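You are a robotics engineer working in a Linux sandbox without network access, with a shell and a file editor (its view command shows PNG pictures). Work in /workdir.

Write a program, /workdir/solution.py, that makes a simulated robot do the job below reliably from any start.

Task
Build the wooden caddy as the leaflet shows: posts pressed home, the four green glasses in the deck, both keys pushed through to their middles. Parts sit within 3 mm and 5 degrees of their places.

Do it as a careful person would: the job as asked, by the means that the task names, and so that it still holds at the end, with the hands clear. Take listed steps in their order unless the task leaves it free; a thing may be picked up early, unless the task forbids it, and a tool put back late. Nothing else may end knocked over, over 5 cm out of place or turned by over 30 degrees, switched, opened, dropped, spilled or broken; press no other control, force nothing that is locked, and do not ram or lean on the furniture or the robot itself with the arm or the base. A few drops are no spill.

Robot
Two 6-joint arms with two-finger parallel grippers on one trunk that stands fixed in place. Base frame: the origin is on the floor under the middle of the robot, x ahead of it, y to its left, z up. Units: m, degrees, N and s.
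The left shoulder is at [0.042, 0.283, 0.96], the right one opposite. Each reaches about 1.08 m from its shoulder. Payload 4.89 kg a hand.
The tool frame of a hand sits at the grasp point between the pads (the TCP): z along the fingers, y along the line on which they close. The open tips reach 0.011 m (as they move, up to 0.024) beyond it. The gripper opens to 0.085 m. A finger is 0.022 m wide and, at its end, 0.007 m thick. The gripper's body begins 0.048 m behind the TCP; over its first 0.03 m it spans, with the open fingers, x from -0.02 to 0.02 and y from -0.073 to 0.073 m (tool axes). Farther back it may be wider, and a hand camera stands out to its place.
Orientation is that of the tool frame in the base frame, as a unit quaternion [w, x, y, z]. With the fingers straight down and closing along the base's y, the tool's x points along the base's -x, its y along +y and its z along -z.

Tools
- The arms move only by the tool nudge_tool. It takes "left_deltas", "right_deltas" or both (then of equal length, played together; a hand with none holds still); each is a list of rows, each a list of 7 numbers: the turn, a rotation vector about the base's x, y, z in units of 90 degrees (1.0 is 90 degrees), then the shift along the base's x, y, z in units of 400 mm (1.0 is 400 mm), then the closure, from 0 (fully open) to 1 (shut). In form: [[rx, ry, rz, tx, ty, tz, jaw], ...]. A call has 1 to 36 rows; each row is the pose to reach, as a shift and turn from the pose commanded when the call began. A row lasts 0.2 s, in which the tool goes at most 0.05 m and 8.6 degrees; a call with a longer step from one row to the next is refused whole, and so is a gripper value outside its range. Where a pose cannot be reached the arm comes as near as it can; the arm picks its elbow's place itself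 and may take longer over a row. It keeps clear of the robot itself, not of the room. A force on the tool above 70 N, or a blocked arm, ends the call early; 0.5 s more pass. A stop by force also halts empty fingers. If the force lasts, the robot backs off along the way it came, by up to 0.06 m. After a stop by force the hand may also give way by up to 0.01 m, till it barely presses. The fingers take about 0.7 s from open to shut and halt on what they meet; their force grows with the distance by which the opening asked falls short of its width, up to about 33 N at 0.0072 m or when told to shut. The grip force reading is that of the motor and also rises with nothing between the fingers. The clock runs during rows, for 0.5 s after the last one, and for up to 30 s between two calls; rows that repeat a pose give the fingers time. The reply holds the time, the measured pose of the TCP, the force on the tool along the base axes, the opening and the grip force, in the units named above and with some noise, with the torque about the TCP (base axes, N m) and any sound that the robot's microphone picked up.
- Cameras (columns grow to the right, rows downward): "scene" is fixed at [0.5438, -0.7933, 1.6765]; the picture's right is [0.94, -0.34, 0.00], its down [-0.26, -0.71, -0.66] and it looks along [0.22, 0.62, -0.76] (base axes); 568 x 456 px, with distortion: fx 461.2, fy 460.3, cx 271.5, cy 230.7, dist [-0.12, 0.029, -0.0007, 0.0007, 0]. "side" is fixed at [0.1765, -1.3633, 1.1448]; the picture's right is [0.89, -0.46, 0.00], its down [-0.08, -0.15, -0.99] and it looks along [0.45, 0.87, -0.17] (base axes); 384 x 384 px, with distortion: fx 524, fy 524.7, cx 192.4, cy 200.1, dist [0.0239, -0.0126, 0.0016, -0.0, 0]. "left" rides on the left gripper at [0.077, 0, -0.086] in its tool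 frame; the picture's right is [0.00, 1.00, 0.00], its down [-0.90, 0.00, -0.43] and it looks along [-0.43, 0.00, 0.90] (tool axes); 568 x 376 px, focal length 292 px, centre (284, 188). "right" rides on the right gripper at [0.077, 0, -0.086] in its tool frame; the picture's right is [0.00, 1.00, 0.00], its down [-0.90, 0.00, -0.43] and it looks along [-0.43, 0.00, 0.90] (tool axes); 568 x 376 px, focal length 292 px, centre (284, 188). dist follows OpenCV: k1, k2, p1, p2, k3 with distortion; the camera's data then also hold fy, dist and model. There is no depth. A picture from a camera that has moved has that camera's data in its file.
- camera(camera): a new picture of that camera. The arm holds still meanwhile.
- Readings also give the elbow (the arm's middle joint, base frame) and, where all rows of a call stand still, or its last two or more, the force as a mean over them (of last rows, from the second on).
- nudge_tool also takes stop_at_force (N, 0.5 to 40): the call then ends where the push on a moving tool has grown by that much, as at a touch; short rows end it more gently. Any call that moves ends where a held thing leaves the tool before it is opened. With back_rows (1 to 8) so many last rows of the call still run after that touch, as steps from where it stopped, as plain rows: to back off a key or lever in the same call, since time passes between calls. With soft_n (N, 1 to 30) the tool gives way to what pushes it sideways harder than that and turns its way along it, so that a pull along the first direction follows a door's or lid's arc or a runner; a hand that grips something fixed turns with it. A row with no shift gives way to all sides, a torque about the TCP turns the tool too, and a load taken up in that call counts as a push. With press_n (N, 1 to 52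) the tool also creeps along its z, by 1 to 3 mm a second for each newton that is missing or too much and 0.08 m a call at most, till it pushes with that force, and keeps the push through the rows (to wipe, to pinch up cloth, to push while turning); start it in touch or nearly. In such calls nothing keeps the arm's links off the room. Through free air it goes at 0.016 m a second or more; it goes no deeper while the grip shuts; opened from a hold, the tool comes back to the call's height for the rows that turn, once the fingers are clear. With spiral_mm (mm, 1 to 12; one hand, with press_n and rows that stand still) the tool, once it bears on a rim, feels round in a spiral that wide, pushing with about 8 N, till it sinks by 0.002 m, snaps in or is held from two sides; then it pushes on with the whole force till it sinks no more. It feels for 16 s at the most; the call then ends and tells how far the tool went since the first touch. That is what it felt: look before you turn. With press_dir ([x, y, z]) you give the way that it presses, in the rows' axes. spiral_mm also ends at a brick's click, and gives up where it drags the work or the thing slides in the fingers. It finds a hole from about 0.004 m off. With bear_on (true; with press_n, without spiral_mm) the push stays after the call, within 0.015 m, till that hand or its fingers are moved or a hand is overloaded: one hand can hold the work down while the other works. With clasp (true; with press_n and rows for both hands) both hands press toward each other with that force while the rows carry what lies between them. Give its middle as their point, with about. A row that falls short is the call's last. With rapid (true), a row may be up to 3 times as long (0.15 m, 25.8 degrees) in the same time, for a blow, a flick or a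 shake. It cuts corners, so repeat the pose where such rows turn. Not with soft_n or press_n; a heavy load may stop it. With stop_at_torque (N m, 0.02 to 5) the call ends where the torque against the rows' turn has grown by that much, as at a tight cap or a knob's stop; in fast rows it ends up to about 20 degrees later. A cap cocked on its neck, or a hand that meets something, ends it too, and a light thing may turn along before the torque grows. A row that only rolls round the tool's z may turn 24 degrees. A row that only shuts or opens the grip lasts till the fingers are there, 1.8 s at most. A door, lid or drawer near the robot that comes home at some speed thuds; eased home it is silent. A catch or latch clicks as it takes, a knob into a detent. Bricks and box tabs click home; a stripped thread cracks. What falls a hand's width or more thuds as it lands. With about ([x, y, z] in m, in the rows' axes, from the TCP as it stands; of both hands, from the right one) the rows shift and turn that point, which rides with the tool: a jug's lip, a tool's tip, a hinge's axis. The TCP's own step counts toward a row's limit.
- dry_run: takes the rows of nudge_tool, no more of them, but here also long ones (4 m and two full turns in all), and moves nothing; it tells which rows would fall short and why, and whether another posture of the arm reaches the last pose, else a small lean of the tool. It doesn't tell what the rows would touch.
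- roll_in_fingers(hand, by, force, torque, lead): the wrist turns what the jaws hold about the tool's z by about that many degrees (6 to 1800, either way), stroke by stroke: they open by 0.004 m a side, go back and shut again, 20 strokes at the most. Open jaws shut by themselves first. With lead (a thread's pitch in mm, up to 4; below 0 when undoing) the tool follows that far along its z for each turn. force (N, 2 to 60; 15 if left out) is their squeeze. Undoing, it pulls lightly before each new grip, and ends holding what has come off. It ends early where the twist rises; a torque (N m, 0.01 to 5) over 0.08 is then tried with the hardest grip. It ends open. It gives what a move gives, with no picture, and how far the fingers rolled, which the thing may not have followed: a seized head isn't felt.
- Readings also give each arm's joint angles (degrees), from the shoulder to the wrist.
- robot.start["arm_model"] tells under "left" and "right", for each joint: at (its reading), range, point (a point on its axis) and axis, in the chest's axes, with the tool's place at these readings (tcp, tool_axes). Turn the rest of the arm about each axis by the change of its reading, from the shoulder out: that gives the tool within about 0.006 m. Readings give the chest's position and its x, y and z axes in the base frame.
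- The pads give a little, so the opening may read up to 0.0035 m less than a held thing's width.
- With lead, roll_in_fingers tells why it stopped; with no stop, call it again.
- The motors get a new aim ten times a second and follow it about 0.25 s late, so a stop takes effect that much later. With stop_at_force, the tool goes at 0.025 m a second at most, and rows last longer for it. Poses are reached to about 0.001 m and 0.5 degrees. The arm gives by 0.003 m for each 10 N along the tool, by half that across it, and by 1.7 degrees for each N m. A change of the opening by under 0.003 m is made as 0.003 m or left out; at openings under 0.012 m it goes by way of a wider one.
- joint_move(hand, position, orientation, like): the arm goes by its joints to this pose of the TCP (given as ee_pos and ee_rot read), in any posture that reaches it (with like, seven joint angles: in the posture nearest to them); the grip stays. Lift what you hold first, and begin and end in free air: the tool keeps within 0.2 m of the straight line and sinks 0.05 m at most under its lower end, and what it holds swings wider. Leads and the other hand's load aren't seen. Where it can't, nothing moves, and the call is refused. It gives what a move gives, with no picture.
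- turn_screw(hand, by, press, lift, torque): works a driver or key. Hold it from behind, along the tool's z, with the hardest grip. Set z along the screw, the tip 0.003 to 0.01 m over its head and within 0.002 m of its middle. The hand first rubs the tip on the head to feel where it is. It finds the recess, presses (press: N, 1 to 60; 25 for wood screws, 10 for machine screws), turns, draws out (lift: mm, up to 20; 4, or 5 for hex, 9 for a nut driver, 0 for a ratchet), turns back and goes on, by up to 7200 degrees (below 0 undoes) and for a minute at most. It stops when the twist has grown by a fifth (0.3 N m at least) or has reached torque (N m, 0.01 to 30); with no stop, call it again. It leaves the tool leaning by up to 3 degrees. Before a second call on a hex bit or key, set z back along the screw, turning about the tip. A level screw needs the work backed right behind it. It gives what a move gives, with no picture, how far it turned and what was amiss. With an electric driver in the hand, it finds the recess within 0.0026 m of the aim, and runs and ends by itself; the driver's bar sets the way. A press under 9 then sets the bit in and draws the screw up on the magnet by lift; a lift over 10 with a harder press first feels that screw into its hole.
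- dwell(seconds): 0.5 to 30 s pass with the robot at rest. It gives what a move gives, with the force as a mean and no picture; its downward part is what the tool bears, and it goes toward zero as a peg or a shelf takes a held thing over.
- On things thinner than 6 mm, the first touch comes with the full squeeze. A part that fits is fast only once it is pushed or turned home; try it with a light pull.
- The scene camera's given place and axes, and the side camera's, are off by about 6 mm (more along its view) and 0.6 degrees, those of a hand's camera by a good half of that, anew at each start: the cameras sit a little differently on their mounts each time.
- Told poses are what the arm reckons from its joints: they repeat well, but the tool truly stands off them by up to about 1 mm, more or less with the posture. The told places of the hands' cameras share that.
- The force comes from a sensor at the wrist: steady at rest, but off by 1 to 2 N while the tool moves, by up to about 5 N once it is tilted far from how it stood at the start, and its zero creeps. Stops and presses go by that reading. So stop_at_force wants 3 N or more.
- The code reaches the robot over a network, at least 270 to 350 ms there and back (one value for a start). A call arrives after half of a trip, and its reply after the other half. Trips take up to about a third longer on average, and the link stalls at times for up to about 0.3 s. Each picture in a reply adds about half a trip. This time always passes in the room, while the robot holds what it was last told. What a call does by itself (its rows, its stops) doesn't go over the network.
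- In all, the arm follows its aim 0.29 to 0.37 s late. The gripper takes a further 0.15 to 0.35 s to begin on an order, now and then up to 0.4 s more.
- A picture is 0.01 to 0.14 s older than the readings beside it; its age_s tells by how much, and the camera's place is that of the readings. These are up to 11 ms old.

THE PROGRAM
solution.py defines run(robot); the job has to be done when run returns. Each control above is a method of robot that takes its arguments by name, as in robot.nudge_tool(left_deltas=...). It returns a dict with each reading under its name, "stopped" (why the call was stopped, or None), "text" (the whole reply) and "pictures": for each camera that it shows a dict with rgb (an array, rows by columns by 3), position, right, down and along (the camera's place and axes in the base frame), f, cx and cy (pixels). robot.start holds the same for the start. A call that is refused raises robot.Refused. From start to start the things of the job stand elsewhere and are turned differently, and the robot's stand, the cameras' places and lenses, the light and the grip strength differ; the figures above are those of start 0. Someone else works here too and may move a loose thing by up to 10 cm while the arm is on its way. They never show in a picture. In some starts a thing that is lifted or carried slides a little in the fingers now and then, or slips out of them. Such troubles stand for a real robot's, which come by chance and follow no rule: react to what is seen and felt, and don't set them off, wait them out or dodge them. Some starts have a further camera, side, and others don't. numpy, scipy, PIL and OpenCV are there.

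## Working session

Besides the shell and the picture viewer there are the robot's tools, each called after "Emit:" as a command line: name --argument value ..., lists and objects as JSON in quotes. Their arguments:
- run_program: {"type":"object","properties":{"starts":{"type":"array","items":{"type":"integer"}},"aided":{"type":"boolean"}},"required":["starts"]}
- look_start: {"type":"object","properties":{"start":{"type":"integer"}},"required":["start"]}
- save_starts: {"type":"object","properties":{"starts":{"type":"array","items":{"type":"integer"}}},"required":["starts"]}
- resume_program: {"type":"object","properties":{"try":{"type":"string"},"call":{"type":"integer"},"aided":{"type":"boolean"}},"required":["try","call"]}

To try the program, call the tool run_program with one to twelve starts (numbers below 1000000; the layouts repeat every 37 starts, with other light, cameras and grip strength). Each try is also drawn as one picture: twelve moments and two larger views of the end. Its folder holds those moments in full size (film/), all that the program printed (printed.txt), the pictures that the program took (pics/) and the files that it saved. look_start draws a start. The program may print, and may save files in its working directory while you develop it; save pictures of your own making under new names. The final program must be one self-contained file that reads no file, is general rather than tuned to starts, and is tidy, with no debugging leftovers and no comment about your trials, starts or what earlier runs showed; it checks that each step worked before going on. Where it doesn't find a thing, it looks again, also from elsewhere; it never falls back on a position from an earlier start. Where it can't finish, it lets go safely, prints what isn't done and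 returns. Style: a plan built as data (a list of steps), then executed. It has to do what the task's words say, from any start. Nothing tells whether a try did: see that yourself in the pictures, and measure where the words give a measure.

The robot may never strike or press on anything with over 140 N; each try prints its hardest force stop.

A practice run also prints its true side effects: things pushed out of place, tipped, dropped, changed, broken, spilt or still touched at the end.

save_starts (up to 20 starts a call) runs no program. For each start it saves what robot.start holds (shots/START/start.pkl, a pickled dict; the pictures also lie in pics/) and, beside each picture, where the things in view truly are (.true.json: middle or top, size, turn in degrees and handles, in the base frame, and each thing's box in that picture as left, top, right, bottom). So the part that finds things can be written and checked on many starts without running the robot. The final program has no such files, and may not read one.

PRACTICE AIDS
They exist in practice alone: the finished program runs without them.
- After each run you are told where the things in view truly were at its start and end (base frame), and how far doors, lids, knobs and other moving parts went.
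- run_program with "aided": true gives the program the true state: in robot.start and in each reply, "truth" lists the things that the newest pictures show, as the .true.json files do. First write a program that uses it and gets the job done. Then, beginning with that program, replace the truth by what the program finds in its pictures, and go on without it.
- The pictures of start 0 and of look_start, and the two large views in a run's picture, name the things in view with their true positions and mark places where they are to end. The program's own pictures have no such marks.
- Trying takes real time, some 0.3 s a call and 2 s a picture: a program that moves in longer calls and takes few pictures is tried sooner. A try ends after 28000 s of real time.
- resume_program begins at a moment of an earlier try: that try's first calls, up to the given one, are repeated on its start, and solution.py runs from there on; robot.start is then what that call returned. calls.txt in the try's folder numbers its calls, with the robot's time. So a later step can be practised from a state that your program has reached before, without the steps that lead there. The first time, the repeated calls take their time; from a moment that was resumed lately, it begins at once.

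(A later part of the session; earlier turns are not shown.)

Emit:
run_program --starts '[3,1,8,13,15,17,22,28,34,68]' --aided true

```text
start 3: the program ran to its end; ended at 102 s after 36 calls; force stops 0; side effects: none; picture: runs/008_start3/film.png
truly, at the start (base frame, m): pale key middle [0.89, 0.265, 0.784], turned -90.0 degrees; pale key middle [0.89, 0.205, 0.784], turned -90.0 degrees; caddy deck middle [0.735, -0.02, 0.783], turned -90.0 degrees; caddy handle middle [0.655, -0.02, 0.785], turned -90.0 degrees; green shot glass middle [0.696, -0.29, 0.801], turned 178.0 degrees; green shot glass middle [0.807, -0.283, 0.801], turned -101.0 degrees; green shot glass middle [0.741, -0.418, 0.781], turned 174.0 degrees; green shot glass middle [0.892, -0.413, 0.781], turned 19.0 degrees; caddy post middle [0.718, 0.275, 0.778], turned -2.0 degrees; caddy post middle [0.718, 0.197, 0.778], turned -2.0 degrees; long grey work board middle [0.78, -0.02, 0.769], turned -90.0 degrees; caddy base middle [0.85, -0.02, 0.779], turned -90.0 degrees; table carton front wall middle [0.979, 0.16, 0.795], turned to -0.0 degrees (shut 0.0, open 90.0); table carton top flap middle [1.005, 0.16, 0.828], turned to -0.0 degrees (shut 0.0, open 100.0); table carton slotted tuck middle [1.032, 0.16, 0.818], turned to 0.0 degrees (shut 0.0, open 80.0)
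truly, at the end (base frame, m): pale key middle [0.89, 0.265, 0.784], turned -90.0 degrees; pale key middle [0.89, 0.205, 0.784], turned -90.0 degrees; caddy deck middle [0.735, -0.02, 0.783], turned -90.0 degrees; caddy handle middle [0.655, -0.02, 0.785], turned -90.0 degrees; green shot glass middle [0.696, -0.29, 0.801], turned 178.0 degrees; green shot glass middle [0.807, -0.283, 0.801], turned -101.0 degrees; green shot glass middle [0.741, -0.418, 0.781], turned 174.0 degrees; green shot glass middle [0.892, -0.413, 0.781], turned 19.0 degrees; caddy post middle [0.718, 0.275, 0.778], turned -2.0 degrees; caddy post middle [0.718, 0.197, 0.778], turned -2.0 degrees; caddy leaflet middle [1.07, -0.4, 0.893], turned -90.0 degrees; index card middle [1.25, -0.3, 0.76], turned -86.0 degrees; coaster middle [1.27, -0.58, 0.763], turned -70.0 degrees; caddy base middle [0.85, -0.02, 0.779], turned -90.0 degrees
truly, parts that move: table carton front wall turns from 0 (shut) to 90 (open) degrees: -0 at the start, -0 to -0 on the way, -0 at the end; table carton top flap turns from 0 (shut) to 100 (open) degrees: -0 at the start, -0 to -0 on the way, -0 at the end; table carton slotted tuck turns from 0 (shut) to 80 (open) degrees: 0 at the start, 0 to 0 on the way, 0 at the end; kitchen scale tare button slides from 0 (shut) to 2 (open) mm: -0 at the start, -0 to -0 on the way, -0 at the end

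start 1: the program ran to its end; ended at 87 s after 32 calls; force stops 0; side effects: none; picture: runs/008_start1/film.png
truly, at the start (base frame, m): pale key middle [0.69, 0.315, 0.784], turned -90.0 degrees; pale key middle [0.69, 0.255, 0.784], turned -90.0 degrees; caddy deck middle [0.535, 0.03, 0.783], turned -90.0 degrees; caddy handle middle [0.455, 0.03, 0.785], turned -90.0 degrees; green shot glass middle [0.655, -0.297, 0.801], turned 131.0 degrees; green shot glass middle [0.589, -0.216, 0.801], turned -134.0 degrees; green shot glass middle [0.521, -0.293, 0.801], turned -88.0 degrees; green shot glass middle [0.7, -0.22, 0.801], turned -90.0 degrees; caddy post middle [0.518, 0.325, 0.778], turned 9.0 degrees; caddy post middle [0.518, 0.247, 0.778], turned 9.0 degrees; table carton top flap middle [0.805, 0.21, 0.828], turned to -0.0 degrees (shut 0.0, open 100.0); table carton front wall middle [0.779, 0.21, 0.795], turned to -0.0 degrees (shut 0.0, open 90.0); table carton slotted tuck middle [0.832, 0.21, 0.818], turned to 0.0 degrees (shut 0.0, open 80.0); shot glass middle [0.86, 0.287, 0.794], turned -90.0 degrees; table carton lid middle [0.926, 0.21, 0.862], turned to 11.9 degrees (shut 0.0, open 100.0); shot glass middle [0.86, 0.236, 0.794], turned 57.0 degrees
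truly, at the end (base frame, m): pale key middle [0.69, 0.315, 0.784], turned -90.0 degrees; pale key middle [0.69, 0.255, 0.784], turned -90.0 degrees; caddy deck middle [0.535, 0.03, 0.783], turned -90.0 degrees; caddy handle middle [0.455, 0.03, 0.785], turned -90.0 degrees; green shot glass middle [0.655, -0.297, 0.801], turned 131.0 degrees; green shot glass middle [0.589, -0.216, 0.801], turned -134.0 degrees; green shot glass middle [0.521, -0.293, 0.801], turned -88.0 degrees; green shot glass middle [0.7, -0.22, 0.801], turned -90.0 degrees; caddy post middle [0.518, 0.325, 0.778], turned 9.0 degrees; caddy post middle [0.518, 0.247, 0.778], turned 9.0 degrees; caddy leaflet middle [0.89, -0.355, 0.893], turned -90.0 degrees; caddy base middle [0.65, 0.03, 0.779], turned -90.0 degrees; long grey work board middle [0.58, 0.03, 0.769], turned -90.0 degrees; index card middle [1.05, -0.25, 0.76], turned -86.0 degrees; measuring jug middle [1.01, -0.05, 0.832], turned -100.0 degrees; coaster middle [1.05, -0.4, 0.763], turned -90.0 degrees
truly, parts that move: table carton top flap turns from 0 (shut) to 100 (open) degrees: -0 at the start, -0 to -0 on the way, -0 at the end; table carton front wall turns from 0 (shut) to 90 (open) degrees: -0 at the start, -0 to -0 on the way, -0 at the end; table carton slotted tuck turns from 0 (shut) to 80 (open) degrees: 0 at the start, 0 to 0 on the way, 0 at the end; table carton lid turns from 0 (shut) to 100 (open) degrees: 11.9 at the start, 11.9 to 11.9 on the way, 11.9 at the end; kitchen scale tare button slides from 0 (shut) to 2 (open) mm: -0 at the start, -0 to -0 on the way, -0 at the end

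start 8: the program ran to its end; ended at 94 s after 36 calls; force stops 0; side effects: none; picture: runs/008_start8/film.png
truly, at the start (base frame, m): pale key middle [0.79, 0.315, 0.784], turned -90.0 degrees; pale key middle [0.79, 0.255, 0.784], turned -90.0 degrees; caddy deck middle [0.635, 0.03, 0.783], turned -90.0 degrees; caddy handle middle [0.555, 0.03, 0.785], turned -90.0 degrees; green shot glass middle [0.626, -0.348, 0.781], turned -175.0 degrees; green shot glass middle [0.735, -0.204, 0.801], turned -141.0 degrees; green shot glass middle [0.677, -0.357, 0.781], turned 4.0 degrees; green shot glass middle [0.784, -0.29, 0.801], turned 72.0 degrees; caddy post middle [0.618, 0.325, 0.778], turned -2.0 degrees; caddy post middle [0.618, 0.247, 0.778], turned -2.0 degrees; kitchen scale tare button middle [0.794, 0.445, 0.779], slid to -0.0 (shut 0.0, open 0.002); table carton top flap middle [0.905, 0.21, 0.828], turned to -0.0 degrees (shut 0.0, open 100.0); long grey work board middle [0.68, 0.03, 0.769], turned -90.0 degrees; table carton front wall middle [0.879, 0.21, 0.795], turned to -0.0 degrees (shut 0.0, open 90.0); caddy base middle [0.75, 0.03, 0.779], turned -90.0 degrees; table carton slotted tuck middle [0.932, 0.21, 0.818], turned to 0.0 degrees (shut 0.0, open 80.0)
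truly, at the end (base frame, m): pale key middle [0.79, 0.315, 0.784], turned -90.0 degrees; pale key middle [0.79, 0.255, 0.784], turned -90.0 degrees; caddy deck middle [0.635, 0.03, 0.783], turned -90.0 degrees; caddy handle middle [0.555, 0.03, 0.785], turned -90.0 degrees; green shot glass middle [0.626, -0.348, 0.781], turned -175.0 degrees; green shot glass middle [0.735, -0.204, 0.801], turned -141.0 degrees; green shot glass middle [0.677, -0.357, 0.781], turned 4.0 degrees; green shot glass middle [0.784, -0.29, 0.801], turned 72.0 degrees; caddy post middle [0.618, 0.325, 0.778], turned -2.0 degrees; caddy post middle [0.618, 0.247, 0.778], turned -2.0 degrees; caddy leaflet middle [0.971, -0.356, 0.893], turned -89.0 degrees; caddy base middle [0.75, 0.03, 0.779], turned -90.0 degrees; long grey work board middle [0.68, 0.03, 0.769], turned -90.0 degrees
truly, parts that move: kitchen scale tare button slides from 0 (shut) to 2 (open) mm: -0 at the start, -0 to -0 on the way, -0 at the end; table carton top flap turns from 0 (shut) to 100 (open) degrees: -0 at the start, -0 to -0 on the way, -0 at the end; table carton front wall turns from 0 (shut) to 90 (open) degrees: -0 at the start, -0 to -0 on the way, -0 at the end; table carton slotted tuck turns from 0 (shut) to 80 (open) degrees: 0 at the start, 0 to 0 on the way, 0 at the end

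start 13: the program ran to its end; ended at 96 s after 36 calls; force stops 0; side effects: none; picture: runs/008_start13/film.png
truly, at the start (base frame, m): pale key middle [0.74, 0.315, 0.784], turned -90.0 degrees; pale key middle [0.74, 0.255, 0.784], turned -90.0 degrees; caddy deck middle [0.585, 0.03, 0.783], turned -90.0 degrees; caddy handle middle [0.505, 0.03, 0.785], turned -90.0 degrees; green shot glass middle [0.476, -0.366, 0.781], turned -13.0 degrees; green shot glass middle [0.656, -0.361, 0.78], turned -178.0 degrees; green shot glass middle [0.608, -0.178, 0.801], turned 131.0 degrees; green shot glass middle [0.502, -0.187, 0.801], turned -53.0 degrees; caddy post middle [0.568, 0.325, 0.778], turned -3.0 degrees; caddy post middle [0.568, 0.247, 0.778], turned -3.0 degrees; caddy base middle [0.7, 0.03, 0.779], turned -90.0 degrees; long grey work board middle [0.63, 0.03, 0.769], turned -90.0 degrees; kitchen scale tare button middle [0.744, 0.445, 0.779], slid to -0.0 (shut 0.0, open 0.002); table carton top flap middle [0.855, 0.21, 0.828], turned to -0.0 degrees (shut 0.0, open 100.0); table carton front wall middle [0.829, 0.21, 0.795], turned to -0.0 degrees (shut 0.0, open 90.0); caddy leaflet middle [0.922, -0.361, 0.893], turned -92.0 degrees
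truly, at the end (base frame, m): pale key middle [0.74, 0.315, 0.784], turned -90.0 degrees; pale key middle [0.74, 0.255, 0.784], turned -90.0 degrees; caddy deck middle [0.585, 0.03, 0.783], turned -90.0 degrees; caddy handle middle [0.505, 0.03, 0.785], turned -90.0 degrees; green shot glass middle [0.476, -0.366, 0.781], turned -13.0 degrees; green shot glass middle [0.656, -0.361, 0.78], turned -178.0 degrees; green shot glass middle [0.608, -0.178, 0.801], turned 131.0 degrees; green shot glass middle [0.502, -0.187, 0.801], turned -53.0 degrees; caddy post middle [0.568, 0.325, 0.778], turned -3.0 degrees; caddy post middle [0.568, 0.247, 0.778], turned -3.0 degrees; caddy leaflet middle [0.922, -0.361, 0.893], turned -92.0 degrees; caddy base middle [0.7, 0.03, 0.779], turned -90.0 degrees; long grey work board middle [0.63, 0.03, 0.769], turned -90.0 degrees; coaster middle [1.1, -0.4, 0.763], turned -90.0 degrees; index card middle [1.1, -0.25, 0.76], turned -86.0 degrees; kitchen scale tare button middle [0.744, 0.445, 0.779], slid to -0.0 (shut 0.0, open 0.002)
truly, parts that move: kitchen scale tare button slides from 0 (shut) to 2 (open) mm: -0 at the start, -0 to -0 on the way, -0 at the end; table carton top flap turns from 0 (shut) to 100 (open) degrees: -0 at the start, -0 to -0 on the way, -0 at the end; table carton front wall turns from 0 (shut) to 90 (open) degrees: -0 at the start, -0 to -0 on the way, -0 at the end; table carton slotted tuck turns from 0 (shut) to 80 (open) degrees: 0 at the start, 0 to 0 on the way, 0 at the end

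start 15: the program ran to its end; ended at 104 s after 37 calls; force stops 0; side effects: none; picture: runs/008_start15/film.png
truly, at the start (base frame, m): pale key middle [0.74, 0.365, 0.784], turned -90.0 degrees; pale key middle [0.74, 0.305, 0.784], turned -90.0 degrees; caddy deck middle [0.585, 0.08, 0.783], turned -90.0 degrees; caddy handle middle [0.505, 0.08, 0.785], turned -90.0 degrees; green shot glass middle [0.506, -0.138, 0.801], turned 136.0 degrees; green shot glass middle [0.712, -0.179, 0.801], turned -93.0 degrees; green shot glass middle [0.581, -0.295, 0.781], turned 31.0 degrees; green shot glass middle [0.792, -0.3, 0.781], turned 26.0 degrees; caddy post middle [0.568, 0.375, 0.778], turned -3.0 degrees; caddy post middle [0.568, 0.297, 0.778], turned -3.0 degrees; long grey work board middle [0.63, 0.08, 0.769], turned -90.0 degrees; caddy base middle [0.7, 0.08, 0.779], turned -90.0 degrees; caddy leaflet middle [0.917, -0.318, 0.893], turned -89.0 degrees; table carton top flap middle [0.855, 0.26, 0.828], turned to -0.0 degrees (shut 0.0, open 100.0); table carton front wall middle [0.829, 0.26, 0.795], turned to -0.0 degrees (shut 0.0, open 90.0)
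truly, at the end (base frame, m): pale key middle [0.74, 0.365, 0.784], turned -90.0 degrees; pale key middle [0.74, 0.305, 0.784], turned -90.0 degrees; caddy deck middle [0.585, 0.08, 0.783], turned -90.0 degrees; caddy handle middle [0.505, 0.08, 0.785], turned -90.0 degrees; green shot glass middle [0.506, -0.138, 0.801], turned 136.0 degrees; green shot glass middle [0.712, -0.179, 0.801], turned -93.0 degrees; green shot glass middle [0.581, -0.295, 0.781], turned 31.0 degrees; green shot glass middle [0.792, -0.3, 0.781], turned 26.0 degrees; caddy post middle [0.568, 0.375, 0.778], turned -3.0 degrees; caddy post middle [0.568, 0.297, 0.778], turned -3.0 degrees; caddy leaflet middle [0.917, -0.318, 0.893], turned -89.0 degrees; index card middle [1.1, -0.2, 0.76], turned -86.0 degrees; caddy base middle [0.7, 0.08, 0.779], turned -90.0 degrees; long grey work board middle [0.63, 0.08, 0.769], turned -90.0 degrees; measuring jug middle [1.06, 0.0, 0.832], turned -100.0 degrees; coaster middle [1.12, -0.48, 0.763], turned -70.0 degrees
truly, parts that move: table carton top flap turns from 0 (shut) to 100 (open) degrees: -0 at the start, -0 to -0 on the way, -0 at the end; table carton front wall turns from 0 (shut) to 90 (open) degrees: -0 at the start, -0 to -0 on the way, -0 at the end; table carton slotted tuck turns from 0 (shut) to 80 (open) degrees: 0 at the start, 0 to 0 on the way, 0 at the end; kitchen scale tare button slides from 0 (shut) to 2 (open) mm: -0 at the start, -0 to -0 on the way, -0 at the end

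start 17: the program ran to its end; ended at 99 s after 36 calls; force stops 0; side effects: none; picture: runs/008_start17/film.png
truly, at the start (base frame, m): pale key middle [0.69, 0.365, 0.784], turned -90.0 degrees; pale key middle [0.69, 0.305, 0.784], turned -90.0 degrees; caddy deck middle [0.535, 0.08, 0.783], turned -90.0 degrees; caddy handle middle [0.455, 0.08, 0.785], turned -90.0 degrees; green shot glass middle [0.619, -0.188, 0.801], turned -84.0 degrees; green shot glass middle [0.606, -0.12, 0.801], turned -2.0 degrees; green shot glass middle [0.527, -0.3, 0.781], turned -14.0 degrees; green shot glass middle [0.689, -0.311, 0.78], turned -16.0 degrees; caddy post middle [0.518, 0.375, 0.778], turned -3.0 degrees; caddy post middle [0.518, 0.297, 0.778], turned -3.0 degrees; table carton top flap middle [0.805, 0.26, 0.828], turned to -0.0 degrees (shut 0.0, open 100.0); table carton front wall middle [0.779, 0.26, 0.795], turned to -0.0 degrees (shut 0.0, open 90.0); table carton slotted tuck middle [0.832, 0.26, 0.818], turned to 0.0 degrees (shut 0.0, open 80.0); long grey work board middle [0.58, 0.08, 0.769], turned -90.0 degrees; caddy base middle [0.65, 0.08, 0.779], turned -90.0 degrees; kitchen scale tare button middle [0.694, 0.495, 0.779], slid to -0.0 (shut 0.0, open 0.002)
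truly, at the end (base frame, m): pale key middle [0.69, 0.365, 0.784], turned -90.0 degrees; pale key middle [0.69, 0.305, 0.784], turned -90.0 degrees; caddy deck middle [0.535, 0.08, 0.783], turned -90.0 degrees; caddy handle middle [0.455, 0.08, 0.785], turned -90.0 degrees; green shot glass middle [0.619, -0.188, 0.801], turned -84.0 degrees; green shot glass middle [0.606, -0.12, 0.801], turned -2.0 degrees; green shot glass middle [0.527, -0.3, 0.781], turned -14.0 degrees; green shot glass middle [0.689, -0.311, 0.78], turned -16.0 degrees; caddy post middle [0.518, 0.375, 0.778], turned -3.0 degrees; caddy post middle [0.518, 0.297, 0.778], turned -3.0 degrees; caddy leaflet middle [0.875, -0.327, 0.893], turned -93.0 degrees; coaster middle [1.05, -0.35, 0.763], turned -90.0 degrees; index card middle [1.05, -0.2, 0.76], turned -86.0 degrees; coaster middle [1.07, -0.48, 0.763], turned -70.0 degrees; kitchen scale tare button middle [0.694, 0.495, 0.779], slid to -0.0 (shut 0.0, open 0.002); caddy base middle [0.65, 0.08, 0.779], turned -90.0 degrees
truly, parts that move: table carton top flap turns from 0 (shut) to 100 (open) degrees: -0 at the start, -0 to -0 on the way, -0 at the end; table carton front wall turns from 0 (shut) to 90 (open) degrees: -0 at the start, -0 to -0 on the way, -0 at the end; table carton slotted tuck turns from 0 (shut) to 80 (open) degrees: 0 at the start, 0 to 0 on the way, 0 at the end; kitchen scale tare button slides from 0 (shut) to 2 (open) mm: -0 at the start, -0 to -0 on the way, -0 at the end; table carton lid turns from 0 (shut) to 100 (open) degrees: 11.9 at the start, 11.9 to 11.9 on the way, 11.9 at the end

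start 22: the program ran to its end; ended at 94 s after 36 calls; force stops 0; side effects: none; picture: runs/008_start22/film.png
truly, at the start (base frame, m): pale key middle [0.84, 0.265, 0.784], turned -90.0 degrees; pale key middle [0.84, 0.205, 0.784], turned -90.0 degrees; caddy deck middle [0.685, -0.02, 0.783], turned -90.0 degrees; caddy handle middle [0.605, -0.02, 0.785], turned -90.0 degrees; green shot glass middle [0.564, -0.309, 0.801], turned -14.0 degrees; green shot glass middle [0.743, -0.238, 0.801], turned -88.0 degrees; green shot glass middle [0.8, -0.413, 0.781], turned 173.0 degrees; green shot glass middle [0.739, -0.414, 0.781], turned 8.0 degrees; caddy post middle [0.668, 0.275, 0.778], turned -2.0 degrees; caddy post middle [0.668, 0.197, 0.778], turned -2.0 degrees; long grey work board middle [0.73, -0.02, 0.769], turned -90.0 degrees; caddy base middle [0.8, -0.02, 0.779], turned -90.0 degrees; kitchen scale tare button middle [0.844, 0.395, 0.779], slid to -0.0 (shut 0.0, open 0.002)
truly, at the end (base frame, m): pale key middle [0.84, 0.265, 0.784], turned -90.0 degrees; pale key middle [0.84, 0.205, 0.784], turned -90.0 degrees; caddy deck middle [0.685, -0.02, 0.783], turned -90.0 degrees; caddy handle middle [0.605, -0.02, 0.785], turned -90.0 degrees; green shot glass middle [0.564, -0.309, 0.801], turned -14.0 degrees; green shot glass middle [0.743, -0.238, 0.801], turned -88.0 degrees; green shot glass middle [0.8, -0.413, 0.781], turned 173.0 degrees; green shot glass middle [0.739, -0.414, 0.781], turned 8.0 degrees; caddy post middle [0.668, 0.275, 0.778], turned -2.0 degrees; caddy post middle [0.668, 0.197, 0.778], turned -2.0 degrees; caddy leaflet middle [1.02, -0.4, 0.893], turned -90.0 degrees; caddy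 base middle [0.8, -0.02, 0.779], turned -90.0 degrees; long grey work board middle [0.73, -0.02, 0.769], turned -90.0 degrees
truly, parts that move: kitchen scale tare button slides from 0 (shut) to 2 (open) mm: -0 at the start, -0 to -0 on the way, -0 at the end; table carton top flap turns from 0 (shut) to 100 (open) degrees: -0 at the start, -0 to -0 on the way, -0 at the end; table carton front wall turns from 0 (shut) to 90 (open) degrees: -0 at the start, -0 to -0 on the way, -0 at the end; table carton slotted tuck turns from 0 (shut) to 80 (open) degrees: 0 at the start, 0 to 0 on the way, 0 at the end

start 28: the program ran to its end; ended at 96 s after 36 calls; force stops 0; side effects: none; picture: runs/008_start28/film.png
truly, at the start (base frame, m): pale key middle [0.74, 0.315, 0.784], turned -90.0 degrees; pale key middle [0.74, 0.255, 0.784], turned -90.0 degrees; caddy deck middle [0.585, 0.03, 0.783], turned -90.0 degrees; caddy handle middle [0.505, 0.03, 0.785], turned -90.0 degrees; green shot glass middle [0.532, -0.224, 0.801], turned -177.0 degrees; green shot glass middle [0.432, -0.359, 0.781], turned 171.0 degrees; green shot glass middle [0.783, -0.257, 0.801], turned 87.0 degrees; green shot glass middle [0.668, -0.363, 0.781], turned -8.0 degrees; caddy post middle [0.568, 0.325, 0.778], turned -2.0 degrees; caddy post middle [0.568, 0.247, 0.778], turned -2.0 degrees; kitchen scale tare button middle [0.744, 0.445, 0.779], slid to -0.0 (shut 0.0, open 0.002); table carton top flap middle [0.855, 0.21, 0.828], turned to -0.0 degrees (shut 0.0, open 100.0); table carton front wall middle [0.829, 0.21, 0.795], turned to -0.0 degrees (shut 0.0, open 90.0); kitchen scale middle [0.83, 0.5, 0.769], turned -90.0 degrees; table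 carton slotted tuck middle [0.882, 0.21, 0.818], turned to 0.0 degrees (shut 0.0, open 80.0); shot glass middle [0.91, 0.287, 0.794], turned -90.0 degrees
truly, at the end (base frame, m): pale key middle [0.74, 0.315, 0.784], turned -90.0 degrees; pale key middle [0.74, 0.255, 0.784], turned -90.0 degrees; caddy deck middle [0.585, 0.03, 0.783], turned -90.0 degrees; caddy handle middle [0.505, 0.03, 0.785], turned -90.0 degrees; green shot glass middle [0.532, -0.224, 0.801], turned -177.0 degrees; green shot glass middle [0.432, -0.359, 0.781], turned 171.0 degrees; green shot glass middle [0.783, -0.257, 0.801], turned 87.0 degrees; green shot glass middle [0.668, -0.363, 0.781], turned -8.0 degrees; caddy post middle [0.568, 0.325, 0.778], turned -2.0 degrees; caddy post middle [0.568, 0.247, 0.778], turned -2.0 degrees; caddy leaflet middle [0.935, -0.359, 0.893], turned -92.0 degrees; caddy base middle [0.7, 0.03, 0.779], turned -90.0 degrees; long grey work board middle [0.63, 0.03, 0.769], turned -90.0 degrees; index card middle [1.1, -0.25, 0.76], turned -86.0 degrees; kitchen scale tare button middle [0.744, 0.445, 0.779], slid to -0.0 (shut 0.0, open 0.002)
truly, parts that move: kitchen scale tare button slides from 0 (shut) to 2 (open) mm: -0 at the start, -0 to -0 on the way, -0 at the end; table carton top flap turns from 0 (shut) to 100 (open) degrees: -0 at the start, -0 to -0 on the way, -0 at the end; table carton front wall turns from 0 (shut) to 90 (open) degrees: -0 at the start, -0 to -0 on the way, -0 at the end; table carton slotted tuck turns from 0 (shut) to 80 (open) degrees: 0 at the start, 0 to 0 on the way, 0 at the end

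start 34: the program ran to its end; ended at 99 s after 36 calls; force stops 0; side effects: none; picture: runs/008_start34/film.png
truly, at the start (base frame, m): pale key middle [0.79, 0.265, 0.784], turned -90.0 degrees; pale key middle [0.79, 0.205, 0.784], turned -90.0 degrees; caddy deck middle [0.635, -0.02, 0.783], turned -90.0 degrees; caddy handle middle [0.555, -0.02, 0.785], turned -90.0 degrees; green shot glass middle [0.659, -0.257, 0.801], turned 178.0 degrees; green shot glass middle [0.677, -0.42, 0.781], turned -163.0 degrees; green shot glass middle [0.832, -0.401, 0.781], turned 124.0 degrees; green shot glass middle [0.756, -0.247, 0.801], turned -49.0 degrees; caddy post middle [0.618, 0.275, 0.778], turned -4.0 degrees; caddy post middle [0.618, 0.197, 0.778], turned -4.0 degrees; long grey work board middle [0.68, -0.02, 0.769], turned -90.0 degrees; caddy base middle [0.75, -0.02, 0.779], turned -90.0 degrees; table carton front wall middle [0.879, 0.16, 0.795], turned to -0.0 degrees (shut 0.0, open 90.0); table carton top flap middle [0.905, 0.16, 0.828], turned to -0.0 degrees (shut 0.0, open 100.0)
truly, at the end (base frame, m): pale key middle [0.79, 0.265, 0.784], turned -90.0 degrees; pale key middle [0.79, 0.205, 0.784], turned -90.0 degrees; caddy deck middle [0.635, -0.02, 0.783], turned -90.0 degrees; caddy handle middle [0.555, -0.02, 0.785], turned -90.0 degrees; green shot glass middle [0.659, -0.257, 0.801], turned 178.0 degrees; green shot glass middle [0.677, -0.42, 0.781], turned -163.0 degrees; green shot glass middle [0.832, -0.401, 0.781], turned 124.0 degrees; green shot glass middle [0.756, -0.247, 0.801], turned -49.0 degrees; caddy post middle [0.618, 0.275, 0.778], turned -4.0 degrees; caddy post middle [0.618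, 0.197, 0.778], turned -4.0 degrees; caddy leaflet middle [0.97, -0.427, 0.893], turned -90.0 degrees; index card middle [1.15, -0.3, 0.76], turned -86.0 degrees; coaster middle [1.17, -0.58, 0.763], turned -70.0 degrees; caddy base middle [0.75, -0.02, 0.779], turned -90.0 degrees; long grey work board middle [0.68, -0.02, 0.769], turned -90.0 degrees
truly, parts that move: table carton front wall turns from 0 (shut) to 90 (open) degrees: -0 at the start, -0 to -0 on the way, -0 at the end; table carton top flap turns from 0 (shut) to 100 (open) degrees: -0 at the start, -0 to -0 on the way, -0 at the end; table carton slotted tuck turns from 0 (shut) to 80 (open) degrees: 0 at the start, 0 to 0 on the way, 0 at the end; kitchen scale tare button slides from 0 (shut) to 2 (open) mm: -0 at the start, -0 to -0 on the way, -0 at the end

start 68: the program ran to its end; ended at 99 s after 34 calls; force stops 0; side effects: none; picture: runs/008_start68/film.png
truly, at the start (base frame, m): pale key middle [0.84, 0.315, 0.784], turned -90.0 degrees; pale key middle [0.84, 0.255, 0.784], turned -90.0 degrees; caddy deck middle [0.685, 0.03, 0.783], turned -90.0 degrees; caddy handle middle [0.605, 0.03, 0.785], turned -90.0 degrees; green shot glass middle [0.701, -0.183, 0.801], turned -143.0 degrees; green shot glass middle [0.903, -0.352, 0.781], turned 48.0 degrees; green shot glass middle [0.778, -0.201, 0.801], turned -76.0 degrees; green shot glass middle [0.874, -0.217, 0.801], turned 93.0 degrees; caddy post middle [0.668, 0.325, 0.778], turned 0.0 degrees; caddy post middle [0.668, 0.247, 0.778], turned 0.0 degrees; long grey work board middle [0.73, 0.03, 0.769], turned -90.0 degrees; caddy base middle [0.8, 0.03, 0.779], turned -90.0 degrees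; table carton front wall middle [0.929, 0.21, 0.795], turned to -0.0 degrees (shut 0.0, open 90.0); table carton top flap middle [0.955, 0.21, 0.828], turned to -0.0 degrees (shut 0.0, open 100.0)
truly, at the end (base frame, m): pale key middle [0.84, 0.315, 0.784], turned -90.0 degrees; pale key middle [0.84, 0.255, 0.784], turned -90.0 degrees; caddy deck middle [0.685, 0.03, 0.783], turned -90.0 degrees; caddy handle middle [0.605, 0.03, 0.785], turned -90.0 degrees; green shot glass middle [0.701, -0.183, 0.801], turned -143.0 degrees; green shot glass middle [0.903, -0.352, 0.781], turned 48.0 degrees; green shot glass middle [0.778, -0.201, 0.801], turned -76.0 degrees; green shot glass middle [0.874, -0.217, 0.801], turned 93.0 degrees; caddy post middle [0.668, 0.325, 0.778], turned 0.0 degrees; caddy post middle [0.668, 0.247, 0.778], turned 0.0 degrees; caddy leaflet middle [1.024, -0.366, 0.893], turned -88.0 degrees; coaster middle [1.22, -0.53, 0.763], turned -70.0 degrees; caddy base middle [0.8, 0.03, 0.779], turned -90.0 degrees; long grey work board middle [0.73, 0.03, 0.769], turned -90.0 degrees; measuring jug middle [1.16, -0.05, 0.832], turned -100.0 degrees
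truly, parts that move: table carton front wall turns from 0 (shut) to 90 (open) degrees: -0 at the start, -0 to -0 on the way, -0 at the end; table carton top flap turns from 0 (shut) to 100 (open) degrees: -0 at the start, -0 to -0 on the way, -0 at the end; table carton slotted tuck turns from 0 (shut) to 80 (open) degrees: 0 at the start, 0 to 0 on the way, 0 at the end; kitchen scale tare button slides from 0 (shut) to 2 (open) mm: -0 at the start, -0 to -0 on the way, -0 at the end
```

```bash
cd /workdir && ls -la . src dev runs && cat src/p1_geometry.py
```

```text
.:
total 64
drwxr-xr-x  9 agent agent  4096 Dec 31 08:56 .
drwxr-xr-x 22 root  root   4096 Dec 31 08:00 ..
drwxr-xr-x  2 agent agent  4096 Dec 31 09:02 dev
drwxr-xr-x  2 agent agent  4096 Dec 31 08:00 pics
drwxr-xr-x 17 agent agent  4096 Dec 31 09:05 runs
drwxr-xr-x 42 agent agent  4096 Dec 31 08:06 shots
-rw-r--r--  1 agent agent 28306 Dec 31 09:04 solution.py
drwxr-xr-x  2 agent agent  4096 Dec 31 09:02 src
drwxr-xr-x  3 agent agent  4096 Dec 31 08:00 start0
drwxr-xr-x  2 agent agent  4096 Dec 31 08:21 v

dev:
total 48
drwxr-xr-x 2 agent agent 4096 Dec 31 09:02 .
drwxr-xr-x 9 agent agent 4096 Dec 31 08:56 ..
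-rw-r--r-- 1 agent agent  631 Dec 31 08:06 a.py
-rw-r--r-- 1 agent agent 1091 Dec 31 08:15 b.py
-rw-r--r-- 1 agent agent 1840 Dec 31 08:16 base0.py
-rw-r--r-- 1 agent agent 2232 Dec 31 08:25 base1.py
-rw-r--r-- 1 agent agent 2391 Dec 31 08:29 base2.py
-rw-r--r-- 1 agent agent 1293 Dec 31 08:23 c.py
-rw-r--r-- 1 agent agent 1927 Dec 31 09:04 collect.py
-rw-r--r-- 1 agent agent  766 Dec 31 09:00 k.py
-rw-r--r-- 1 agent agent  924 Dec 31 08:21 mont.py
-rw-r--r-- 1 agent agent 1704 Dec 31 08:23 rect.py

runs:
total 68
drwxr-xr-x 17 agent agent 4096 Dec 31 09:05 .
drwxr-xr-x  9 agent agent 4096 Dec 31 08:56 ..
drwxr-xr-x  4 agent agent 4096 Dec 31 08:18 003_start4
drwxr-xr-x  4 agent agent 4096 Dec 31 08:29 004_start4
drwxr-xr-x  4 agent agent 4096 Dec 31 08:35 005_start4
drwxr-xr-x  4 agent agent 4096 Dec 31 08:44 006_start4
drwxr-xr-x  4 agent agent 4096 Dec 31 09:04 007_start3
drwxr-xr-x  4 agent agent 4096 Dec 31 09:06 008_start1
drwxr-xr-x  4 agent agent 4096 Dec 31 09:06 008_start13
drwxr-xr-x  4 agent agent 4096 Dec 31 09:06 008_start15
drwxr-xr-x  4 agent agent 4096 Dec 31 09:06 008_start17
drwxr-xr-x  4 agent agent 4096 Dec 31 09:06 008_start22
drwxr-xr-x  4 agent agent 4096 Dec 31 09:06 008_start28
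drwxr-xr-x  4 agent agent 4096 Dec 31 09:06 008_start3
drwxr-xr-x  4 agent agent 4096 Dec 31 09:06 008_start34
drwxr-xr-x  4 agent agent 4096 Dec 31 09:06 008_start68
drwxr-xr-x  4 agent agent 4096 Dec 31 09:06 008_start8

src:
total 36
drwxr-xr-x 2 agent agent  4096 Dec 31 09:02 .
drwxr-xr-x 9 agent agent  4096 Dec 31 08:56 ..
-rw-r--r-- 1 agent agent 10099 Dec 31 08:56 p1_geometry.py
-rw-r--r-- 1 agent agent 16280 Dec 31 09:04 p2_arm.py
"""Builds the wooden glass caddy: posts, deck, glasses, handle, keys.

The parts are found by matching their known shapes to the hand cameras' pictures. Each step of
PLAN picks a part, measures how it lies in the fingers, fits it and checks the result by sight.
"""
import itertools
from dataclasses import dataclass
from functools import cached_property

import cv2
import numpy as np
from scipy.spatial.transform import Rotation

MM = 0.001
X, Y, Z = np.eye(3)


class Trouble(Exception):
    """An attempt did not work; the step may be tried anew."""


# ------------------------------------------------------------------ poses (4 x 4 matrices)

def frame(axes=np.eye(3), origin=np.zeros(3)):
    axes, origin = np.asarray(axes, float), np.asarray(origin, float)
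    pose = np.zeros(np.broadcast_shapes(axes.shape[:-2], origin.shape[:-1]) + (4, 4))
    pose[..., :3, :3], pose[..., :3, 3], pose[..., 3, 3] = axes, origin, 1
    return pose


def shift(vector):
    return frame(origin=vector)


def matrix(rotvec):
    return Rotation.from_rotvec(rotvec).as_matrix()


def rotvec(axes):
    return Rotation.from_matrix(axes).as_rotvec()


def turn(axis, degrees):
    return frame(matrix(np.multiply.outer(np.radians(degrees), axis)))


def inverse(pose):
    back = np.swapaxes(pose[..., :3, :3], -1, -2)
    return frame(back, -(back @ pose[..., :3, 3:])[..., 0])


def rotate(pose, vectors):
    return vectors @ np.swapaxes(pose[..., :3, :3], -1, -2)


def apply(pose, points):
    origin = pose[..., :3, 3]
    return rotate(pose, points) + (origin if np.ndim(points) == 1 else origin[..., None, :])


def norm(vectors):
    return np.sqrt(np.einsum("...i,...i", vectors, vectors))


def unit(vectors):
    return vectors / np.maximum(norm(vectors), 1e-12)[..., None]


def nudged(pose, step):
    """The pose turned about its own origin by step[:3] and shifted by step[3:] (base axes)."""
    return frame(matrix(step[..., :3]) @ pose[..., :3, :3], pose[..., :3, 3] + step[..., 3:])


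def step_between(start, end):
    spin = rotvec(end[..., :3, :3] @ np.swapaxes(start[..., :3, :3], -1, -2))
    return np.concatenate([spin, end[..., :3, 3] - start[..., :3, 3]], -1)


def heading(azimuth, elevation=0.0):
    azimuth, elevation = np.broadcast_arrays(np.radians(azimuth), np.radians(elevation))
    flat = np.cos(elevation)
    return np.stack([flat * np.cos(azimuth), flat * np.sin(azimuth), np.sin(elevation)], -1)


def azimuth_of(vector):
    return np.degrees(np.arctan2(vector[..., 1], vector[..., 0]))


def grid(*axes):
    """All combinations of the given values, one column for each axis."""
    return np.stack(np.meshgrid(*axes, indexing="ij"), -1).reshape(-1, len(axes)).astype(float)


# ------------------------------------------------------------------ shapes
# A shape's x runs along its length, y across its width and z through its thickness.

def box(x, y, z):
    """Middle and half size of a box given by its ranges in mm."""
    ranges = np.array([x, y, z], float) * MM
    return np.array([ranges.mean(1), np.abs(ranges[:, 1] - ranges[:, 0]) / 2])


def box_points(solid, spacing):
    middle, half = solid
    cells = grid(*[np.linspace(-1, 1, int(np.ceil(2 * h / spacing)) + 1) for h in half])
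    return middle + half * cells[np.abs(cells).max(1) == 1]


def box_distance(solid, points):
    outside = np.abs(points - solid[0]) - solid[1]
    return norm(np.maximum(outside, 0)) + np.minimum(outside.max(-1), 0)


def box_blocks(solid, eye, points):
    """Which of the sight lines from the eye to the points pass through the box."""
    rays = points - eye
    rays = np.where(np.abs(rays) < 1e-9, 1e-9, rays)
    first, second = (solid[0] - solid[1] - eye) / rays, (solid[0] + solid[1] - eye) / rays
    enter, leave = np.minimum(first, second).max(-1), np.maximum(first, second).min(-1)
    return (enter < leave) & (enter < 1) & (leave > 0)


def loft(sections, middle=(0, 0, 0)):
    """Edges (start, end, normal, normal) of a bar with sections (x, half width, half thickness)."""
    corners = [(1, 1), (-1, 1), (-1, -1), (1, -1)]
    rings = (np.array([[(x, w * a, t * b) for a, b in corners] for x, w, t in sections]) + middle) * MM
    rise = np.diff(rings, axis=0)
    faces = np.stack([unit(rise[:, k, :1] * out - (rise[:, k] @ out)[:, None] * X)
                      for k, out in enumerate([Z, -Y, -Z, Y])], 1)
    edges = []
    for k in range(4):
        before = -X
        for i, normal in enumerate([*faces[:, k], X]):
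            if norm(normal) < 0.5:
                continue
            if normal @ before < 0.99:
                edges.append((rings[i, k], rings[i, (k + 1) % 4], before, normal))
            if i < len(faces) and norm(faces[i, k - 1]) > 0.5 and rise[i, k, 0] > 0:
                edges.append((rings[i, k], rings[i + 1, k], normal, faces[i, k - 1]))
            before = normal
    for i, k in itertools.product(range(len(rise)), range(4)):
        if rise[i, k, 0] == 0:
            edges.append((rings[i, k], rings[i + 1, k], faces[i, 1], corners[k][1] * Z))
    return edges


def opening(middle, first, second, normal, sides=4):
    """Edges of a hole's rim with the half axes first and second: square, or round with many sides."""
    angles = (np.arange(sides + 1) + 0.5) * 2 * np.pi / sides
    ring = (np.outer(np.cos(angles), first) + np.outer(np.sin(angles), second)) / np.cos(np.pi / sides)
    ring = (ring + middle) * MM
    return [(a, b, normal, normal) for a, b in zip(ring, ring[1:])]


class Wooden:
    """A shape with sharp edges, sampled for matching, and boxes that stand for its bulk."""

    def __init__(self, name, colour, edges, solids, spacing):
        self.name, self.colour, self.solids = name, colour, solids
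        samples = []
        for index, (start, end, one, other) in enumerate(edges):
            length = norm(end - start)
            count = int(np.ceil(min(length / spacing, np.sqrt(8 * length / spacing))))
            for along in (np.arange(count) + 0.75) / (count + 0.5):
                samples.append([*start + along * (end - start), *unit(end - start), *one, *other, index])
        samples = np.array(samples)
        self.points, self.tangents = samples[:, :3], samples[:, 3:6]
        self.normals = samples[:, 6:9], samples[:, 9:12]
        self.edge_index = samples[:, 12].astype(int)
        self.skin = np.vstack([box_points(solid, 12 * MM) for solid in solids])
        self.half = np.abs(self.skin).max(0)

    def outline(self, eye, pick=slice(None)):
        """Points and tangents of the edges, and which face the eye or eyes (all in own axes)."""
        points = self.points[pick]
        sight = unit(eye[..., None, :] - points)
        facing = np.maximum(*[np.einsum("...i,...i", sight, n[pick]) for n in self.normals]) > 0.08
        return points, self.tangents[pick], facing

    def distance(self, points):
        return np.min([box_distance(solid, points) for solid in self.solids], 0)


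class Glass:
    """A tapered shot glass with its mouth toward +x."""
    name, colour, solids = "glass", "glass", []
    HALF, MOUTH, FOOT, RIM = 32 * MM, 23 * MM, 18.7 * MM, 22.3 * MM
    TAPER = np.degrees(np.arctan((MOUTH - FOOT) / (2 * HALF)))

    def __init__(self):
        self.half = np.array([self.HALF, self.MOUTH, self.MOUTH])
        spokes = np.roll(heading(np.arange(0, 360, 30)), 1, axis=1)
        self.skin = np.vstack([x * X + self.radius(x) * spokes for x in np.linspace(-1, 1, 5) * self.HALF])

    def radius(self, x):
        return (self.MOUTH + self.FOOT) / 2 + (self.MOUTH - self.FOOT) / 2 * np.clip(x / self.HALF, -1, 1)

    def distance(self, points):
        along = points[..., 0]
        outside = np.stack([np.abs(along) - self.HALF, norm(points[..., 1:]) - self.radius(along)], -1)
        return norm(np.maximum(outside, 0)) + np.minimum(outside.max(-1), 0)


def plank(name, width, thickness, holes):
    """A board of the caddy's length with holes (x, half length, half width, sides), in mm."""
    w, t = width / 2, thickness / 2
    edges = loft([(-163, w, t), (163, w, t)])
    for (x, a, b, sides), up in itertools.product(holes, (Z, -Z)):
        edges += opening(x * X + t * up, a * X, b * Y, up, sides)
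    return Wooden(name, "wood", edges, [box((-163, 163), (-w, w), (-t, t))], 3.5 * MM)


def work_board():
    """The grey board with the three strips on which deck, handle and keys are laid out."""
    solids = [box((-330, 330), (-170, 170), (-4.5, 4.5)), box((195, 315), (-123, -97), (4.5, 14.5)),
              box((108, 116), (14, 146), (4.5, 14.5)), box((-116, -108), (14, 146), (4.5, 14.5))]
    edges = []
    for middle, (length, w, t) in np.array(solids) / MM:
        edges += loft([(-length, w, t), (length, w, t)], middle)
    return Wooden("board", "grey", edges, solids, 6 * MM)


POST_PLACES = (-136, 136)
GLASS_PLACES = (-87, -29, 29, 87)
BOARD = work_board()
BASE = plank("base", 80, 20, [(x, 12.3, 9.3, 4) for x in POST_PLACES])
DECK = plank("deck", 58, 8, [(x, 9.8, 15.8, 4) for x in POST_PLACES] + [(x, 22, 22, 24) for x in GLASS_PLACES])
HANDLE = plank("handle", 30, 12, [(x, 9.8, 9.8, 4) for x in POST_PLACES])
POST = Wooden(
    "post", "wood",
    loft([(-86, 11, 8), (-85, 12, 9), (-73, 12, 9), (-73, 24, 9), (-47, 24, 9), (-47, 15, 9), (49, 15, 9),
          (49, 9, 9), (85, 9, 9), (86, 8, 8)])
    + [edge for side in (Y, -Y) for edge in opening(66.5 * X + 9 * side, 5.3 * X, 5.3 * Z, side)],
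    [box((-86, -73), (-12, 12), (-9, 9)), box((-73, -47), (-24, 24), (-9, 9)),
     box((-47, 49), (-15, 15), (-9, 9)), box((49, 86), (-9, 9), (-9, 9))], 3 * MM)
KEY = Wooden("key", "pale", loft([(-30, 3.5, 3.5), (-28.5, 5, 5), (28.5, 5, 5), (30, 3.5, 3.5)]),
             [box((-30, 30), (-5, 5), (-5, 5))], 2 * MM)
GLASS = Glass()
UPRIGHT = turn(Y, -90)


@dataclass(eq=False)
class Part:
    shape: object
    pose: np.ndarray = None
    seat: np.ndarray = None  # its pose on the caddy's base, once it is fitted

    @property
    def middle(self):
        return self.pose[:3, 3]

    def distance(self, points):
        return self.shape.distance(apply(inverse(self.pose), points))
```

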